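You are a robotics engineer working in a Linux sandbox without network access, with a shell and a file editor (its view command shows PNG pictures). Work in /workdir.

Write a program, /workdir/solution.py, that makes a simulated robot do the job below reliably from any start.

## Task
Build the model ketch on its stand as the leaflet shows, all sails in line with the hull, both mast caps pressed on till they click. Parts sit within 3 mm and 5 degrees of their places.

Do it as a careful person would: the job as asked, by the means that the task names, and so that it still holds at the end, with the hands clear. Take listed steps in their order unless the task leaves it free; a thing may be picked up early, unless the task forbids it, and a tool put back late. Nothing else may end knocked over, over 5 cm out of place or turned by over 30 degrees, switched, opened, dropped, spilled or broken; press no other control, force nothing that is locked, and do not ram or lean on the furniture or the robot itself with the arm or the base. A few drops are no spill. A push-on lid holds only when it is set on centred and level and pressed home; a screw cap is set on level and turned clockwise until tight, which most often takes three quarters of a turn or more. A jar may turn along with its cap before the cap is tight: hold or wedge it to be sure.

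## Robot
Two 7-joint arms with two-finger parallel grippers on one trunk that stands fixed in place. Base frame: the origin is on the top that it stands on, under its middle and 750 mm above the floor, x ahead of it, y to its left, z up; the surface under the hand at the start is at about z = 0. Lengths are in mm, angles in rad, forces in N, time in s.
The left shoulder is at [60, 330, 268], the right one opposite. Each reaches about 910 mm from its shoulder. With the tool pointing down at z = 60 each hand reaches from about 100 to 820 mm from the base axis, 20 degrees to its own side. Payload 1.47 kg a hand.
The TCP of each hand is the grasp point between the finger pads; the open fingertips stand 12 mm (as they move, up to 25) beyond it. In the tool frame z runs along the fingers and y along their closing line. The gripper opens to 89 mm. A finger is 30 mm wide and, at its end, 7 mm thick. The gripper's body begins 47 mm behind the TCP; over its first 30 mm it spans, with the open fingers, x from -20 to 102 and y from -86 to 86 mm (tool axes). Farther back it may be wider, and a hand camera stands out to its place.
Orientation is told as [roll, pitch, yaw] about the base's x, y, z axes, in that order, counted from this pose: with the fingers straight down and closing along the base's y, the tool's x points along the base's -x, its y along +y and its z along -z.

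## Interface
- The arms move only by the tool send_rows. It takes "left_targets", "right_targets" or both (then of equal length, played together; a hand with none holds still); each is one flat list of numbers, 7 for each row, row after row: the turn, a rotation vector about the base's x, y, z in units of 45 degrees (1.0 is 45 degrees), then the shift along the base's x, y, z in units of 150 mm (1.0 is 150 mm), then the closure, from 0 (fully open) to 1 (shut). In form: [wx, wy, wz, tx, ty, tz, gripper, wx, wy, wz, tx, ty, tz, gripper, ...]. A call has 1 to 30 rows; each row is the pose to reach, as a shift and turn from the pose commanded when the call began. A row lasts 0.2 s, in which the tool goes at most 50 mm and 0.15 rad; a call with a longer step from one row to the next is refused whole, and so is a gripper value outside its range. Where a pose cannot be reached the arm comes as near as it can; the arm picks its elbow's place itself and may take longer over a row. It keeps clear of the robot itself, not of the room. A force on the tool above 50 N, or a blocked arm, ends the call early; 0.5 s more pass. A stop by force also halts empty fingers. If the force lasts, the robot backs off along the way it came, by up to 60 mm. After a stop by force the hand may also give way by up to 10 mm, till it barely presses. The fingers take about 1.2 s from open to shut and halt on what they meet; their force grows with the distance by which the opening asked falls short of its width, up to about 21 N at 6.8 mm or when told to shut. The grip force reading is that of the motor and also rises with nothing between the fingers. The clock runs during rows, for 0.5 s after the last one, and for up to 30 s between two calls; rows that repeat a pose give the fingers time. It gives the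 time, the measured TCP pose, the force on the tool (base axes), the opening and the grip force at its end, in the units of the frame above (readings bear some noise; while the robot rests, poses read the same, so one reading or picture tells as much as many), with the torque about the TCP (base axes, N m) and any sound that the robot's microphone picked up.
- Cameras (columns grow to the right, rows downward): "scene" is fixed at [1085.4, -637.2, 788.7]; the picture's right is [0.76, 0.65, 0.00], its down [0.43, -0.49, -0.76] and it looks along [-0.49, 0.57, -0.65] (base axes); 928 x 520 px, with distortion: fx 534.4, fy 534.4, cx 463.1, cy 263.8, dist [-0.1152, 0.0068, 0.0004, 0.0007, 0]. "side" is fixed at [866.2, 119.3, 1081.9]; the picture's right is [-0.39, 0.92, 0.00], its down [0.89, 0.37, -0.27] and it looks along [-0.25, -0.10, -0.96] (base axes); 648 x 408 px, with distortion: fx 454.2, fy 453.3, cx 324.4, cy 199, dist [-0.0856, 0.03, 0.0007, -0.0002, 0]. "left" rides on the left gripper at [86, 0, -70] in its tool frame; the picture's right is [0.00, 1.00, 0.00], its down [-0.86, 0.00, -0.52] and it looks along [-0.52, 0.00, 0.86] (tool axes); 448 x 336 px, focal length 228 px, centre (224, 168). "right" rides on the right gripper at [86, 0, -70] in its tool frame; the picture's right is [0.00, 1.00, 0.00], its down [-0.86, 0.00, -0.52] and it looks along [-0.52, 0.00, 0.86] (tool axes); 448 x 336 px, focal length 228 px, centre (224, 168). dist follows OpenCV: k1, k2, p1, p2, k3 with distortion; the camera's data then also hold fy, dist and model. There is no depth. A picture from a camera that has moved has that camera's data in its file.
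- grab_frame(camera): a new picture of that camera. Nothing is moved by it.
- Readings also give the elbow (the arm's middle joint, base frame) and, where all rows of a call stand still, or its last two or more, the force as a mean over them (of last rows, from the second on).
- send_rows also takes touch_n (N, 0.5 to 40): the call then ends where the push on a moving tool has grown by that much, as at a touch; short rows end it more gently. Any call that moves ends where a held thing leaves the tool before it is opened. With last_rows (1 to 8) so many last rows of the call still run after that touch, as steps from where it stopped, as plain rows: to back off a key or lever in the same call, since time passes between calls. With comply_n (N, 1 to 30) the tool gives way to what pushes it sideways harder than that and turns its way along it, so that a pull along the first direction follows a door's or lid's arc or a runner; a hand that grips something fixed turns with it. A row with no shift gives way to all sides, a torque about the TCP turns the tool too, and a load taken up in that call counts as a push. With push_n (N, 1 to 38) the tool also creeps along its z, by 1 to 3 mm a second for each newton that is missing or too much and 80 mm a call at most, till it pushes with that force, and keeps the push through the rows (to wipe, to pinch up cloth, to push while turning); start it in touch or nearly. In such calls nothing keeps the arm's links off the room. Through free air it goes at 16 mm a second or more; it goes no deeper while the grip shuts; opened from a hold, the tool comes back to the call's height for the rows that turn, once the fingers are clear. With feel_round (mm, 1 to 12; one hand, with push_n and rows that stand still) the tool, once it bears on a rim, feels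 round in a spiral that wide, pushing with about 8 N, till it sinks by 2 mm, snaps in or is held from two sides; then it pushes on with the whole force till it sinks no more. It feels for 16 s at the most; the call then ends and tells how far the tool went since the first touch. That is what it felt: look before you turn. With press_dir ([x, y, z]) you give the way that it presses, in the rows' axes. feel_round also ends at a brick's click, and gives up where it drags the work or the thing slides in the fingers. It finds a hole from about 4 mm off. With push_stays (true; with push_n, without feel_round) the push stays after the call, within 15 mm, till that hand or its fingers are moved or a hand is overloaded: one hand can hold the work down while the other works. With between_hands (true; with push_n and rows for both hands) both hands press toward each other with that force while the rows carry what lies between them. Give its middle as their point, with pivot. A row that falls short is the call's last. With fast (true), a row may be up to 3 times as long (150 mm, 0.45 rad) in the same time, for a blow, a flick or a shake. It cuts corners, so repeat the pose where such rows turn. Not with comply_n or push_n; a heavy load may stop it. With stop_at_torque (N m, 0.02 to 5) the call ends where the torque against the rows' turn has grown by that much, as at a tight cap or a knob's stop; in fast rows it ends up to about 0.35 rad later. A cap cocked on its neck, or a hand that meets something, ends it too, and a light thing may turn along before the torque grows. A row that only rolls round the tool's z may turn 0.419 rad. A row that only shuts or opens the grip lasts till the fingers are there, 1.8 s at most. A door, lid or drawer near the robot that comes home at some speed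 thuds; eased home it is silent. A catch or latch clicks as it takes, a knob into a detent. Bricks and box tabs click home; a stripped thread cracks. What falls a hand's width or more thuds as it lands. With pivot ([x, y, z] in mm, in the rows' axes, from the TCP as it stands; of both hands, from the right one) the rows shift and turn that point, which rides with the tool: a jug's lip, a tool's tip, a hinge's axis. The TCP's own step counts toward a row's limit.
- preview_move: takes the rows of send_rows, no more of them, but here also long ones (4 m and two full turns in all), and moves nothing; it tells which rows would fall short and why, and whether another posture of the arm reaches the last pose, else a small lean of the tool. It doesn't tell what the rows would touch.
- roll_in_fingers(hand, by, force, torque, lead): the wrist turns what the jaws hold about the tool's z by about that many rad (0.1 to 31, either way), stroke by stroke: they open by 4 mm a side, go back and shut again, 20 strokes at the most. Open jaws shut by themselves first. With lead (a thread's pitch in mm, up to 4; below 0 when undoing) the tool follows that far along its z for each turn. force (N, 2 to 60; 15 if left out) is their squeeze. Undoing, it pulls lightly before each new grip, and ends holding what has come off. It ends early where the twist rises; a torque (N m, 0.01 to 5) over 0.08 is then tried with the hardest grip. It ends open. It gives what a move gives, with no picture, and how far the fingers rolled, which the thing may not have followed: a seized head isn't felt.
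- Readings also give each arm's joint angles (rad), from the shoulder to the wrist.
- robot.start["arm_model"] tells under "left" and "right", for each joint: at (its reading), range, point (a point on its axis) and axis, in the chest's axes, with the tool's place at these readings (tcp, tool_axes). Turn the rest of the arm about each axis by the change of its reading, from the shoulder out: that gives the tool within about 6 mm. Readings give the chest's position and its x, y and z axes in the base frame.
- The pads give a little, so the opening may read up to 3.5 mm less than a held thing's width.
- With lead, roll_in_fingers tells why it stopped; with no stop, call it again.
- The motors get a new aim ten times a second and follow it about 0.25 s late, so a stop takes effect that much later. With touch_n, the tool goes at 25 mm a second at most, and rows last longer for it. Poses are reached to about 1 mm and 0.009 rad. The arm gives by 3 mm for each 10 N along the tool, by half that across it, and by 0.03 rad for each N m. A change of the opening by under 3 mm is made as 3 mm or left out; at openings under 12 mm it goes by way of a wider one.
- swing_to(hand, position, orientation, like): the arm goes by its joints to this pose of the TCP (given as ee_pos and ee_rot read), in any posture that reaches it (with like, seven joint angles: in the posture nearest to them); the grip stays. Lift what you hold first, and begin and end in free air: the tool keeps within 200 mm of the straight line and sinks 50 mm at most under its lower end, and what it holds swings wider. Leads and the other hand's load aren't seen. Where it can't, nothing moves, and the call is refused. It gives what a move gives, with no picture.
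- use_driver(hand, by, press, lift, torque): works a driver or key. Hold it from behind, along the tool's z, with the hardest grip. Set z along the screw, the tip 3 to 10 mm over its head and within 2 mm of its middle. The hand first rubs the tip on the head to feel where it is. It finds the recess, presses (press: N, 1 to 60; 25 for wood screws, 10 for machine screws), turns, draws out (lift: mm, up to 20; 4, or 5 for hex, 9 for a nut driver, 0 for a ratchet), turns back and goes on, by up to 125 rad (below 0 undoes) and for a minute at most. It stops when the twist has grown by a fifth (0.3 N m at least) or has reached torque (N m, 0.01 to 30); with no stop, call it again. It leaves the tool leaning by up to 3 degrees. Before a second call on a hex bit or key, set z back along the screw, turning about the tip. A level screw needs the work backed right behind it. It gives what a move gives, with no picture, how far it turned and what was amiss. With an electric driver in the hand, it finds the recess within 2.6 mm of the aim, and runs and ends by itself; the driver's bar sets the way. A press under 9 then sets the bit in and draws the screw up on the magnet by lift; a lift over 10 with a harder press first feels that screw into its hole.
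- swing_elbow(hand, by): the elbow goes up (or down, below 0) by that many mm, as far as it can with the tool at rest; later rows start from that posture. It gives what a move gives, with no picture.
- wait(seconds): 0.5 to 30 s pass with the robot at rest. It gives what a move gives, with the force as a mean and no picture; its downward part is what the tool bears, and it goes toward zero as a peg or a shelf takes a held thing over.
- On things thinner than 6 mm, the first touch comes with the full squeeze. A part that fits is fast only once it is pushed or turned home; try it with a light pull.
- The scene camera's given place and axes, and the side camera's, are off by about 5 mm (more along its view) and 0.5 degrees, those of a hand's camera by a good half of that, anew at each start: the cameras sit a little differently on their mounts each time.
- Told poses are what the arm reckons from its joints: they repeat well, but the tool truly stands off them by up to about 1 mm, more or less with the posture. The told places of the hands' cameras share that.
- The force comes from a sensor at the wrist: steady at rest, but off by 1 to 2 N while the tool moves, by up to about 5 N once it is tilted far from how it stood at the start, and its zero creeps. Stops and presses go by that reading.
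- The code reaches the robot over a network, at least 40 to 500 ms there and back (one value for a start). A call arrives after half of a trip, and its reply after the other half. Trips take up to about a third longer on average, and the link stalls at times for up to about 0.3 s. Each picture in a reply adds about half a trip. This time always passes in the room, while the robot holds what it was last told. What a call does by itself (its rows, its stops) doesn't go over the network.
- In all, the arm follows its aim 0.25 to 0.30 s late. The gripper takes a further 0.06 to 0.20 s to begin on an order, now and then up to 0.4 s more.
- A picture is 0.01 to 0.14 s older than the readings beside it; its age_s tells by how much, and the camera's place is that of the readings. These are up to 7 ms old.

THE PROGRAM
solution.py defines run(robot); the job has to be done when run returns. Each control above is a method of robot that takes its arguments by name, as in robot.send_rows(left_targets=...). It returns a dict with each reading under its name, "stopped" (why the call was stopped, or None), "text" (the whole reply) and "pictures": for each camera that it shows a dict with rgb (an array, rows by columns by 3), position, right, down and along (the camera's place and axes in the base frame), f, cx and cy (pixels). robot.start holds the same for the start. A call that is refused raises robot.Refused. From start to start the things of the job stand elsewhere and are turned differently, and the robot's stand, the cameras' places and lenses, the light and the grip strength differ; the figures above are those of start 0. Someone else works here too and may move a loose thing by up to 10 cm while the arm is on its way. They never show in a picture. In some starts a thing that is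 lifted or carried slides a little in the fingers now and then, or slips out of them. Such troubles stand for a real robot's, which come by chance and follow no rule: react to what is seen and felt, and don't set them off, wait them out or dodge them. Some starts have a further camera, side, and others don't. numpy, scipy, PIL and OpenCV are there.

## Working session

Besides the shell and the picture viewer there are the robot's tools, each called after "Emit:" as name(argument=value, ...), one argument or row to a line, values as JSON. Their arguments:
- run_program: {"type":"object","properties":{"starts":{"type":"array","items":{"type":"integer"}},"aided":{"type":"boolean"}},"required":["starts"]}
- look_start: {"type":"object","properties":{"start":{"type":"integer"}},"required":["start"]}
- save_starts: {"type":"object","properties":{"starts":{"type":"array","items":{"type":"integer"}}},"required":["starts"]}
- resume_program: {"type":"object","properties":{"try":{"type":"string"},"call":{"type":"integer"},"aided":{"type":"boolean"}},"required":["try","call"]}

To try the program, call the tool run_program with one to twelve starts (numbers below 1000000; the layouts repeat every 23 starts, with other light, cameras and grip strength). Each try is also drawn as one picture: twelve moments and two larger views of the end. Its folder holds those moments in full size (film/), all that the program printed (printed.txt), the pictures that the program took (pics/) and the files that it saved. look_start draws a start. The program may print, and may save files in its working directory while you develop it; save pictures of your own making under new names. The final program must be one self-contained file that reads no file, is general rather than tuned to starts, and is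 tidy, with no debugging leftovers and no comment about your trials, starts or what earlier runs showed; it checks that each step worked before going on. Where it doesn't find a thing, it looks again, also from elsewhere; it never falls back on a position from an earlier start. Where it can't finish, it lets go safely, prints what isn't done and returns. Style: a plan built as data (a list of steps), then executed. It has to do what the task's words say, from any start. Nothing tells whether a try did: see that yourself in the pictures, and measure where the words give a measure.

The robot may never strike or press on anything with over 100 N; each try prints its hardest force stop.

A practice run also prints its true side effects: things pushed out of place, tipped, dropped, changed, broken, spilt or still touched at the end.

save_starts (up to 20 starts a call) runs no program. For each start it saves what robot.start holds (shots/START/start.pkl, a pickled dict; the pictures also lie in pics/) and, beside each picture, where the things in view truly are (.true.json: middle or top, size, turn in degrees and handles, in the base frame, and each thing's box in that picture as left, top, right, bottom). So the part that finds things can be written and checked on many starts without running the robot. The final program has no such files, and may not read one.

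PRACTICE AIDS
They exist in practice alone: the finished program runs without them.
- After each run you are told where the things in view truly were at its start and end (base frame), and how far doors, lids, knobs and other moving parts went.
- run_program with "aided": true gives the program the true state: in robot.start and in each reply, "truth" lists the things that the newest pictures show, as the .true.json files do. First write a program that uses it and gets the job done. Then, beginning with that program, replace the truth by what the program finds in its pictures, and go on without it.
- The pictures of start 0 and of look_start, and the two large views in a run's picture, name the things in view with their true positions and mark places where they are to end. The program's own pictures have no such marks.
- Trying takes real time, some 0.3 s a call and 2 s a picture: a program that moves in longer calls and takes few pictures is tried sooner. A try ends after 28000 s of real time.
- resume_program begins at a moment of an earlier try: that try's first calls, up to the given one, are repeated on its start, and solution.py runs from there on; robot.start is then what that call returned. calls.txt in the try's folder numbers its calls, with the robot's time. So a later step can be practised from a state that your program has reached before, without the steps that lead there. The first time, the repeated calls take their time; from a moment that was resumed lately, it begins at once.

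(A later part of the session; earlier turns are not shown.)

```bash
cd /workdir && ls -la . dev && cat dev/p1_core.py dev/p2_parts.py
```

```text
.:
total 68
drwxr-xr-x  8 agent agent  4096 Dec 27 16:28 .
drwxr-xr-x 22 root  root   4096 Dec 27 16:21 ..
-rw-r--r--  1 agent agent 27230 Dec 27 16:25 all_truth.txt
drwxr-xr-x  2 agent agent  4096 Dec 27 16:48 dev
drwxr-xr-x  2 agent agent  4096 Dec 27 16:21 pics
drwxr-xr-x  7 agent agent  4096 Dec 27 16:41 runs
drwxr-xr-x 31 agent agent  4096 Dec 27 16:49 shots
-rw-r--r--  1 agent agent  3875 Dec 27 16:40 solution.py
drwxr-xr-x  3 agent agent  4096 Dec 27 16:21 start0
drwxr-xr-x  2 agent agent  4096 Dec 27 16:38 v

dev:
total 120
drwxr-xr-x 2 agent agent 4096 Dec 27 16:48 .
drwxr-xr-x 8 agent agent 4096 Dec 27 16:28 ..
-rw-r--r-- 1 agent agent 2603 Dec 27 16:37 devlib.py
-rw-r--r-- 1 agent agent 1819 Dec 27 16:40 dims.pkl
-rw-r--r-- 1 agent agent  539 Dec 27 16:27 e1.py
-rw-r--r-- 1 agent agent 1658 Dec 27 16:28 e2.py
-rw-r--r-- 1 agent agent 2521 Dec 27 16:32 e3.py
-rw-r--r-- 1 agent agent 2259 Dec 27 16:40 e4.py
-rw-r--r-- 1 agent agent 1079 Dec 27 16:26 geo.py
-rw-r--r-- 1 agent agent  706 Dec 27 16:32 kin0.py
-rw-r--r-- 1 agent agent 1616 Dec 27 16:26 lib0.py
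-rw-r--r-- 1 agent agent 1124 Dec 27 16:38 m1.py
-rw-r--r-- 1 agent agent  886 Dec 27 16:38 m2.py
-rw-r--r-- 1 agent agent 1247 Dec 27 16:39 m3.py
-rw-r--r-- 1 agent agent  486 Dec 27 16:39 m4.py
-rw-r--r-- 1 agent agent 3735 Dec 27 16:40 m5.py
-rw-r--r-- 1 agent agent 1422 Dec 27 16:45 m6.py
-rw-r--r-- 1 agent agent 1675 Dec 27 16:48 m7.py
-rw-r--r-- 1 agent agent 8041 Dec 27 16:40 meas.py
-rw-r--r-- 1 agent agent  491 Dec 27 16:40 mount1.pkl
-rw-r--r-- 1 agent agent  457 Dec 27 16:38 mount7.pkl
-rw-r--r-- 1 agent agent 7937 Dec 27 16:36 p1_core.py
-rw-r--r-- 1 agent agent  755 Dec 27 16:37 p2_parts.py
-rw-r--r-- 1 agent agent 5746 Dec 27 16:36 p3_view.py
-rw-r--r-- 1 agent agent 2693 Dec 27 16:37 p4_fit.py
-rw-r--r-- 1 agent agent  278 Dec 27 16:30 showlog.py
-rw-r--r-- 1 agent agent  811 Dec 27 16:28 tile.py
"""Builds the model ketch on its stand, step by step as the leaflet shows."""
import itertools
import re
from dataclasses import dataclass, field

import cv2
import numpy as np
from scipy.spatial import ConvexHull, cKDTree
from scipy.spatial.transform import Rotation

# ---------------------------------------------------------------- frames (mm, 4 x 4 poses)

EX, EY, EZ = np.eye(3)
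TOOL_DOWN = np.diag([-1.0, 1.0, -1.0, 1.0])


def unit(v):
    v = np.asarray(v, float)
    return v / np.maximum(np.linalg.norm(v, axis=-1, keepdims=True), 1e-12)


def shift(x=0.0, y=0.0, z=0.0):
    pose = np.eye(4)
    pose[:3, 3] = x, y, z
    return pose


def turn(axis, degrees=None):
    """A turn about an axis; without degrees, the axis is a rotation vector in rad."""
    vector = np.asarray(axis, float) if degrees is None else unit(axis) * np.radians(degrees)
    pose = np.eye(4)
    pose[:3, :3] = cv2.Rodrigues(vector)[0]
    return pose


def twist(d):
    """The pose for a shift (mm) and a rotation vector (degrees)."""
    return shift(*d[:3]) @ turn(np.radians(d[3:6]))


def inv(pose):
    out = np.eye(4)
    out[:3, :3] = pose[:3, :3].T
    out[:3, 3] = -pose[:3, :3].T @ pose[:3, 3]
    return out


def apply(pose, points):
    return np.asarray(points, float) @ pose[:3, :3].T + pose[:3, 3]


def rotvec(pose):
    return Rotation.from_matrix(pose[:3, :3]).as_rotvec()


def gap(a, b):
    """How far two poses are apart: mm and degrees."""
    return np.linalg.norm(a[:3, 3] - b[:3, 3]), np.degrees(np.linalg.norm(rotvec(inv(a) @ b)))


def angle(u, v):
    return np.degrees(np.arccos(np.clip(unit(u) @ unit(v), -1, 1)))


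def between(a, b, s):
    pose = turn(rotvec(b @ inv(a)) * s) @ a
    pose[:3, 3] = a[:3, 3] + (b[:3, 3] - a[:3, 3]) * s
    return pose


def align(u, v):
    """The least turn that takes direction u to direction v."""
    axis = np.cross(unit(u), unit(v))
    if np.linalg.norm(axis) < 1e-6:
        axis = np.cross(u, EX if abs(unit(u)[0]) < 0.9 else EY)
    return turn(axis, angle(u, v))


def about(point, rotation):
    return shift(*point) @ rotation @ shift(*-np.asarray(point, float))


def heading(pose):
    return np.degrees(np.arctan2(pose[1, 0], pose[0, 0]))


# ---------------------------------------------------------------- shapes

class Solid:
    """A convex body lofted through rings of corners. A flat one (one ring) is a mere outline."""

    def __init__(self, rings, colour=None, drawn=True):
        rings = np.asarray(rings, float)
        self.colour, self.drawn = colour, drawn
        self.corners = rings.reshape(-1, 3)
        count, size = rings.shape[:2]
        ring, step = np.arange(size), (np.arange(size) + 1) % size
        ends = [unit(np.cross(r - r.mean(0), r[step] - r.mean(0)).sum(0)) for r in (rings[0], rings[-1])]
        if count == 1:
            self.planes = None
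            self.edges = np.c_[ring, step]
            self.normals = np.tile(ends[0], (size, 2, 1))
            self.sharp = np.ones(size, bool)
            return
        hand = np.sign(ends[0] @ (rings[-1].mean(0) - rings[0].mean(0)))
        sides = hand * unit(np.cross(rings[1:, step] - rings[:-1], rings[1:] - rings[:-1, step]))
        bands = np.concatenate([np.tile(-hand * ends[0], (1, size, 1)), sides, np.tile(hand * ends[1], (1, size, 1))])
        edges = [np.c_[ring, step] + k * size for k in range(count)]
        normals = [np.stack([bands[k], bands[k + 1]], 1) for k in range(count)]
        edges += [np.c_[ring, ring + size] + k * size for k in range(count - 1)]
        normals += [np.stack([sides[k], sides[k, ring - 1]], 1) for k in range(count - 1)]
        self.edges, self.normals = np.concatenate(edges), np.concatenate(normals)
        self.sharp = (self.normals[:, 0] * self.normals[:, 1]).sum(1) < 0.6
        self.planes = np.unique(ConvexHull(self.corners).equations.round(4), axis=0)
        self.middle = (self.corners.min(0) + self.corners.max(0)) / 2
        self.radius = np.linalg.norm(self.corners - self.middle, axis=1).max()

    def depth(self, points):
        """How far points lie inside (below 0: at least so far outside)."""
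        return -(points @ self.planes[:, :3].T + self.planes[:, 3]).max(1)

    def hides(self, eye, points, slack):
        """Which of the points this body hides from the eye."""
        rays = points - eye
        along = np.clip(rays @ (self.middle - eye) / (rays * rays).sum(1), 0, 1)
        near = np.flatnonzero(np.linalg.norm(eye + rays * along[:, None] - self.middle, axis=1) < self.radius + 3)
        hidden = np.zeros(len(points), bool)
        if len(near):
            rate = rays[near] @ self.planes[:, :3].T
            rate[rate == 0] = 1e-9
            cut = -(self.planes[:, :3] @ eye + self.planes[:, 3] + slack) / rate
            enter = np.where(rate < 0, cut, 0).max(1)
            hidden[near] = enter < np.where(rate > 0, cut, 1).min(1).clip(max=1)
        return hidden


def rectangle(x0, x1, y0, y1, z):
    return [(x0, y0, z), (x1, y0, z), (x1, y1, z), (x0, y1, z)]


def circle(x, y, z, radius, corners=20):
    a = np.linspace(0, 2 * np.pi, corners, endpoint=False)
    radius = radius * 2 / (1 + np.cos(np.pi / corners))
    return np.c_[x + radius * np.cos(a), y + radius * np.sin(a), np.full(corners, z)]


def box(x0, x1, half, z0, z1, colour, y=0.0, **more):
    return Solid([rectangle(x0, x1, y - half, y + half, z) for z in (z0, z1)], colour, **more)


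def lathe(x, profile, colour, y=0.0, pose=np.eye(4), **more):
    """A round body from pairs of height and radius."""
    return Solid([apply(pose, circle(x, y, z, r)) for z, r in profile], colour, **more)


def plate(outline, half, colour, **more):
    """A plate in the plane y = 0 from pairs of x and z."""
    return Solid([[(x, y, z) for x, z in outline] for y in (-half, half)], colour, **more)


def mark(outline):
    return Solid([outline])


class Shape:
    """A rigid thing made of solids, with sample points on its edges and on its skin."""

    def __init__(self, *solids, spacing=2.0):
        self.solids = [s for s in solids if s.planes is not None]
        self.corners = np.concatenate([s.corners for s in solids])
        low, high = self.corners.min(0), self.corners.max(0)
        self.middle, self.size = (low + high) / 2, high - low
        self.radius = np.linalg.norm(self.corners - self.middle, axis=1).max()
        starts = np.cumsum([0] + [len(s.corners) for s in solids])
        drawn = [(s, start) for s, start in zip(solids, starts) if s.drawn] or [(solids[0], 0)]
        edges = np.concatenate([s.edges + start for s, start in drawn])
        spans = self.corners[edges[:, 1]] - self.corners[edges[:, 0]]
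        lengths = np.linalg.norm(spans, axis=1)
        counts = np.where(lengths > 0.3, np.maximum(1, np.round(lengths / spacing)), 0).astype(int)
        owner = np.repeat(np.arange(len(edges)), counts)
        self.ends = edges[owner]
        self.share = np.concatenate([(np.arange(n) + 0.5) / max(n, 1) for n in counts])[:, None]
        self.points = self.corners[self.ends[:, 0]] + spans[owner] * self.share
        self.tangents = unit(spans)[owner]
        self.lengths = (lengths / np.maximum(counts, 1))[owner]
        self.normals = np.concatenate([s.normals for s, _ in drawn])[owner]
        self.sharp = np.concatenate([s.sharp for s, _ in drawn])[owner]

    def hides(self, eye, points, slack):
        hidden = np.zeros(len(points), bool)
        for solid in self.solids:
            rest = np.flatnonzero(~hidden)
            hidden[rest] = solid.hides(eye, points[rest], slack)
        return hidden

    def outline(self, eye):
        """The edge samples that an eye at this place (in the shape's frame) sees."""
        facing = np.einsum("nij,nj->ni", self.normals, eye - self.points) > 0
        index = np.flatnonzero((facing[:, 0] != facing[:, 1]) | (self.sharp & facing[:, 0]))
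        return index[~self.hides(eye, self.points[index], 0.12)]
def finger_tip(opening):
    """How far the fingertips stand beyond the TCP."""
    return np.sqrt(55.0 ** 2 - (opening / 2 - 8.9) ** 2) - 30.0


def finger_poses(opening):
    return [turn(EZ, a) @ shift(0, opening / 2, finger_tip(opening)) for a in (0, 180)]


def mk_finger(d):
    return Shape(box(-d['w'],d['w'],(d['t']-d['p'])/2,d['l'],d['z'],None,(d['t']+d['p'])/2),
        box(-d['pw'],d['pw'],(d['p']-d['y0'])/2,d['l']+1,d['pz'],None,(d['p']+d['y0'])/2),
        box(-d['rw'],d['rw'],(d['rt']-d['t'])/2,-45,d['rz'],None,(d['rt']+d['t'])/2),
        Solid([[(x,y,z) for y,z in ((6,-45),(14,-40),(40,-60),(50,-100),(0,-100))] for x in (-19,19)],drawn=False))
FD=dict(w=16,t=7,p=2,l=-37,z=0,pw=15,y0=0,pz=-1,rw=9,rt=13,rz=-13)
FINGER=mk_finger(FD)
```

```bash
cd /workdir && cat dev/p3_view.py dev/p4_fit.py dev/devlib.py dev/lib0.py dev/tile.py
```

```text
# ---------------------------------------------------------------- pictures and fitting

def camera_pose(picture):
    pose = np.eye(4)
    axes = np.array([picture[k] for k in ("right", "down", "along")], float).T
    pose[:3, :3] = Rotation.from_matrix(axes).as_matrix()
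    pose[:3, 3] = picture["position"]
    return pose


@dataclass(eq=False)
class Body:
    """A pose that can be fitted: a part, or a camera's mount. It is told in its carrier's frame."""
    pose: np.ndarray
    shape: Shape = None
    name: str = ""
    carrier: str = None


class View:
    """A picture with its camera: a mount on a tool that stood at a known pose."""

    def __init__(self, picture, mount, tool=np.eye(4), side=None, opening=None):
        self.mount, self.tool, self.side, self.opening = mount, tool, side, opening
        self.focal = np.array([picture["f"], picture.get("fy", picture["f"])], float)
        self.centre = np.array([picture["cx"], picture["cy"]], float) - 0.5
        rgb = np.ascontiguousarray(picture["rgb"])
        if picture.get("dist") is not None:
            matrix = np.array([[self.focal[0], 0, self.centre[0]], [0, self.focal[1], self.centre[1]], [0, 0, 1]])
            rgb = cv2.undistort(rgb, matrix, np.asarray(picture["dist"], float))
        self.rgb = rgb
        self.size = np.array(rgb.shape[1::-1])
        smooth = cv2.GaussianBlur(rgb.astype(np.float32), (0, 0), 0.7)
        light = smooth.mean(2)
        tone = 60 * np.log(smooth + 25)
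        self.image = np.dstack([0.5 * light, tone[..., 0] - tone[..., 1], tone[..., 1] - tone[..., 2]])
        self.image[..., 1:] *= 1.5

    @property
    def pose(self):
        return self.tool @ self.mount.pose

    def place(self, body):
        """A body's pose in the camera's frame."""
        return inv(self.mount.pose if body.carrier == self.side and self.side else self.pose) @ body.pose

    def pixels(self, points):
        """Pixels of points given in the camera's frame."""
        return points[..., :2] / np.maximum(points[..., 2:], 1e-3) * self.focal + self.centre

    def project(self, points):
        return self.pixels(apply(inv(self.pose), points))

    def inside(self, pixels, border=3):
        return ((pixels > border) & (pixels < self.size - 1 - border)).all(-1)

    def rays(self, pixels):
        flat = (np.asarray(pixels, float) - self.centre) / self.focal
        return unit(np.concatenate([flat, np.ones_like(flat[..., :1])], -1) @ self.pose[:3, :3].T)

    def on_level(self, pixels, z):
        rays, eye = self.rays(pixels), self.pose[:3, 3]
        return eye + rays * (z - eye[2]) / np.minimum(rays[..., 2:], -1e-3)

    def sample(self, pixels, image=None):
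        """The image's values at pixels given as a 2-D array of (u, v)."""
        pixels = pixels.astype(np.float32)
        return cv2.remap(self.image if image is None else image, pixels[..., 0], pixels[..., 1],
                         cv2.INTER_LINEAR, borderMode=cv2.BORDER_REPLICATE)

    def hidden(self, points, blockers):
        """Which points (camera frame) lie behind one of the blocking bodies."""
        hidden = np.zeros(len(points), bool)
        for other in blockers:
            back = inv(self.place(other))
            eye, local = back[:3, 3], apply(back, points)
            rays = unit(local - eye)
            to_middle = other.shape.middle - eye
            near = np.linalg.norm(to_middle - rays * (rays @ to_middle)[:, None], axis=1) < other.shape.radius + 3
            near &= ~hidden
            if near.any():
                hidden[near] = other.shape.hides(eye, local[near], -1.0 if other.name == "finger" else 0.3)
        return hidden

    def edges(self, body, blockers=()):
        """A body's visible edge samples: index, pixel, normal in the picture and length in pixels."""
        pose = self.place(body)
        index = body.shape.outline(inv(pose)[:3, 3])
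        points = apply(pose, body.shape.points[index])
        keep = (points[:, 2] > 20) & self.inside(self.pixels(points))
        index, points = index[keep], points[keep]
        keep = ~self.hidden(points, [b for b in blockers if b is not body])
        index, points = index[keep], points[keep]
        pixels = self.pixels(points)
        along = self.pixels(points + body.shape.tangents[index] @ pose[:3, :3].T * 0.1) - pixels
        lengths = np.linalg.norm(along, axis=1) * 10 * body.shape.lengths[index]
        return index, pixels, unit(along)[:, ::-1] * (1, -1), lengths

    def contrast(self, pixels, normals, offsets):
        """The strength of the colour step across edges, at offsets (pixels) along their normals."""
        lines = pixels[:, None] + normals[:, None] * np.asarray(offsets)[None, :, None]
        across, along = 0.5 * normals[:, None], normals[:, None, ::-1] * (1, -1)
        step = sum(self.sample(lines + across + k * along) - self.sample(lines - across + k * along) for k in (-1, 0, 1))
        return np.linalg.norm(step, axis=2) / 3

    def match(self, pixels, normals, reach):
        """For each edge sample, the offset of the likeliest edge in the picture and the trust in it."""
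        offsets = np.arange(-reach - 1, reach + 1.01, 0.5)
        strength = self.contrast(pixels, normals, offsets)
        before, here, after = strength[:, :-2], strength[:, 1:-1], strength[:, 2:]
        worth = (here >= before) * (here > after) * here / (here + 8) * np.exp(-0.5 * (offsets[1:-1] / reach) ** 2)
        rows, best = np.arange(len(pixels)), worth.argmax(1)
        a, b, c = before[rows, best], here[rows, best], after[rows, best]
        offset = offsets[best + 1] + 0.25 * np.clip((a - c) / np.minimum(a - 2 * b + c, -1e-6), -1, 1)
        return offset, (worth[rows, best] > 0) * b ** 2 / (b ** 2 + 16)


def fingers_of(view):
    """The two fingers of the hand that carries a view's camera."""
    if view.side is None:
        return []
    return [Body(pose, FINGER, "finger", view.side) for pose in finger_poses(view.opening)]


def fit(terms, free, blockers=(), reaches=(6, 4, 3, 2, 2)):
    """Moves the free bodies till their edges lie on those in the pictures.

    terms: pairs of view and body. free: for each body, how far it may be off in shift (mm) and
    turn (degrees), in its carrier's axes. Gives the spread that is left for each body.
    """
    bodies = list(free)
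    first = [b.pose.copy() for b in bodies]
    pivots = [apply(b.pose, b.shape.middle if b.shape else np.zeros(3)) for b in bodies]
    spread = np.concatenate([free[b] for b in bodies]).astype(float).clip(1e-3)
    change = np.zeros(len(spread))

    def set_pose(k, d):
        bodies[k].pose = about(pivots[k], twist(d)) @ first[k]

    for reach in reaches:
        found = []
        for view, body in terms:
            hiding = [] if body.name == "finger" else [*blockers, *fingers_of(view)]
            index, pixels, normals, lengths = view.edges(body, hiding)
            if len(index):
                offset, trust = view.match(pixels, normals, reach)
                found.append((view, body, body.shape.points[index], pixels + normals * offset[:, None], normals,
                              trust * np.minimum(lengths, 4)))

        def miss(view, body, points, targets, normals, _):
            return ((view.pixels(apply(view.place(body), points)) - targets) * normals).sum(1)

        for _ in range(2):
            hessian, slope = np.diag(spread ** -2), change / spread ** 2
            for term in found:
                misses = miss(*term)
                jacobian = np.zeros((len(misses), len(change)))
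                for k, body in enumerate(bodies):
                    if body is term[1] or body is term[0].mount:
                        for j in range(6):
                            set_pose(k, change[6 * k:6 * k + 6] + 0.01 * np.eye(6)[j])
                            jacobian[:, 6 * k + j] = (miss(*term) - misses) / 0.01
                        set_pose(k, change[6 * k:6 * k + 6])
                weights = 0.5 * term[5] / (1 + (misses / (0.33 * reach)) ** 2) ** 2
                hessian += jacobian.T @ (jacobian * weights[:, None])
                slope = slope + jacobian.T @ (weights * misses)
            change -= np.linalg.solve(hessian, slope)
            for k in range(len(bodies)):
                set_pose(k, change[6 * k:6 * k + 6])
    left = np.sqrt(np.diag(np.linalg.inv(hessian)))
    return {body: left[6 * k:6 * k + 6] for k, body in enumerate(bodies)}
import pickle,sys,os,json
import numpy as np
np.set_printoptions(precision=2,suppress=True,linewidth=170)
from tile import tile
G={}
for f in ('p1_core.py','p2_parts.py','p3_view.py','p4_fit.py'):
    f=os.path.join(os.path.dirname(os.path.abspath(__file__)),f)
    if os.path.exists(f): exec(compile(open(f).read(),f,'exec'),globals())
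def tool_of(e):
    T=np.eye(4);T[:3,:3]=e['R'];T[:3,3]=e['p'];return T@TOOL_DOWN
def load_log(path):
    L=pickle.load(open(path,'rb')); M={};told={}
    for side in ('left','right'):
        ms=[inv(tool_of(e))@camera_pose(e['cam']) for e in L if e['side']==side]
        if not ms: continue
        m=np.eye(4);m[:3,3]=np.median([x[:3,3] for x in ms],0);m[:3,:3]=Rotation.from_matrix([x[:3,:3] for x in ms]).mean().as_matrix()
        told[side]=m;M[side]=Body(m.copy())
    V=[View(e['cam'],M[e['side']],camera_pose(e['cam'])@inv(told[e['side']]),e['side'],e.get('open',88.8)) for e in L]
    return L,V,M
def overlay(v,bodies,blockers=(),scale=3,crop=None,gain=1.0,lines=True):
    im=cv2.resize(np.clip(v.rgb[:,:,::-1]*float(gain),0,255).astype(np.uint8),None,fx=scale,fy=scale,interpolation=cv2.INTER_CUBIC)
    allp=[]
    for b in bodies:
        idx,px,n,l=v.edges(b,list(blockers)+list(bodies))
        allp.append(px)
        if lines:
          for p in (px+.5)*scale-.5:
            cv2.circle(im,(int(round(p[0])),int(round(p[1]))),1 if scale>2 else 0,(255,0,255) if b.name=='finger' else (255,255,0),-1)
    if crop:
        p=allp[0]; c=(p.min(0)+p.max(0))/2 if len(p) else v.centre
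        w,h=crop; x=int(np.clip(c[0]-w/2,0,v.size[0]-w));y=int(np.clip(c[1]-h/2,0,v.size[1]-h))
        im=im[int(y*scale):int((y+h)*scale),int(x*scale):int((x+w)*scale)]
    return im
def ortho(v,T,x0,x1,y0,y1,s=5,grid=10,gain=1.0):
    "picture rectified on plane z=0 of frame T; x right, y up"
    X,Y=np.meshgrid(np.arange(x0,x1,1/s),np.arange(y1,y0,-1/s))
    P=apply(T,np.stack([X,Y,0*X],-1))
    px=v.project(P).astype(np.float32)
    im=cv2.remap(np.clip(v.rgb[:,:,::-1]*float(gain),0,255).astype(np.uint8),px[...,0],px[...,1],cv2.INTER_CUBIC)
    o=im.copy()
    for x in range(int(np.ceil(x0/grid))*grid,int(x1),grid):
        cv2.line(o,(int((x-x0)*s),0),(int((x-x0)*s),im.shape[0]),(255,255,0),1)
        if x%(2*grid)==0: cv2.putText(im,str(x),(int((x-x0)*s)+1,10),0,.38,(0,255,0),1)
    for y in range(int(np.ceil(y0/grid))*grid,int(y1),grid):
        cv2.line(o,(0,int((y1-y)*s)),(im.shape[1],int((y1-y)*s)),(255,255,0),1)
        if y%(2*grid)==0: cv2.putText(im,str(y),(0,int((y1-y)*s)-1),0,.38,(0,255,0),1)
    return cv2.addWeighted(im,.7,o,.3,0)
import numpy as np, cv2, pickle, json
from scipy.spatial.transform import Rotation as Rot
R0=np.diag([-1.,1,-1])
def rpy(r,p,y): return Rot.from_euler('xyz',[r,p,y]).as_matrix()
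def Rz(a): return rpy(0,0,np.radians(a))
def Ry(a): return rpy(0,np.radians(a),0)
def Rx(a): return rpy(np.radians(a),0,0)
class Arm:
    def __init__(s,robot,side):
        s.robot=robot;s.side=side;s.r=robot.start;s.sync(s.r);s.g=0. if s.r[side+'_opening']>85 else 1-s.r[side+'_opening']/89
    def sync(s,r):
        s.r=r;s.p=np.array(r[s.side+'_ee_pos'],float);s.R=rpy(*r[s.side+'_ee_rot'])
    def rows(s,poses,**kw):
        out=[]
        for p,R,g in poses:
            out+=list(Rot.from_matrix(R@s.R.T).as_rotvec()/(np.pi/4))+list((p-s.p)/150)+[g]
        r=s.robot.send_rows(**{s.side+'_targets':[float(x) for x in out]},**kw)
        s.g=poses[-1][2]
        want=poses[-1][0]
        s.sync(r)
        if r['stopped'] or np.linalg.norm(s.p-want)>3: print(s.side,'STOP',r['stopped'],'want',want.round(1),'at',s.p)
        return r
    def go(s,p,R=None,g=None,step=45,**kw):
        p=np.array(p,float);R=s.R if R is None else R;g=s.g if g is None else g
        rv=Rot.from_matrix(R@s.R.T).as_rotvec()
        n=int(max(1,np.ceil(np.linalg.norm(p-s.p)/step),np.ceil(np.linalg.norm(rv)/.14)))
        P=[(s.p+(p-s.p)*i/n,Rot.from_rotvec(rv*i/n).as_matrix()@s.R,g) for i in range(1,n+1)]
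        for i in range(0,n,30): r=s.rows(P[i:i+30],**kw)
        return r
    def camat(s,target,R,d):
        T=R@R0
        along=T@np.array([-.516,0,.856]); off=T@np.array([86.,0,-70])
        return np.array(target,float)-along*d-off
import sys,cv2,numpy as np
def tile(ims,cols,out,scale=1.0,labels=None):
    ims=[cv2.imread(i) if isinstance(i,str) else i for i in ims]
    if scale!=1: ims=[cv2.resize(i,None,fx=scale,fy=scale,interpolation=cv2.INTER_CUBIC if scale>1 else cv2.INTER_AREA) for i in ims]
    h=max(i.shape[0] for i in ims);w=max(i.shape[1] for i in ims)
    rows=(len(ims)+cols-1)//cols
    o=np.zeros((h*rows,w*cols,3),np.uint8)
    for k,i in enumerate(ims):
        i=np.ascontiguousarray(i)
        if labels: cv2.putText(i,str(labels[k]),(3,14),0,.5,(0,255,0),1)
        o[k//cols*h:k//cols*h+i.shape[0],k%cols*w:k%cols*w+i.shape[1]]=i
    cv2.imwrite(out,o)
if __name__=='__main__':
    import os
    f=sys.argv[3:]
    tile(f,int(sys.argv[1]),'/workdir/v/a.png',float(sys.argv[2]),[os.path.basename(x)[:-4] for x in f])
```

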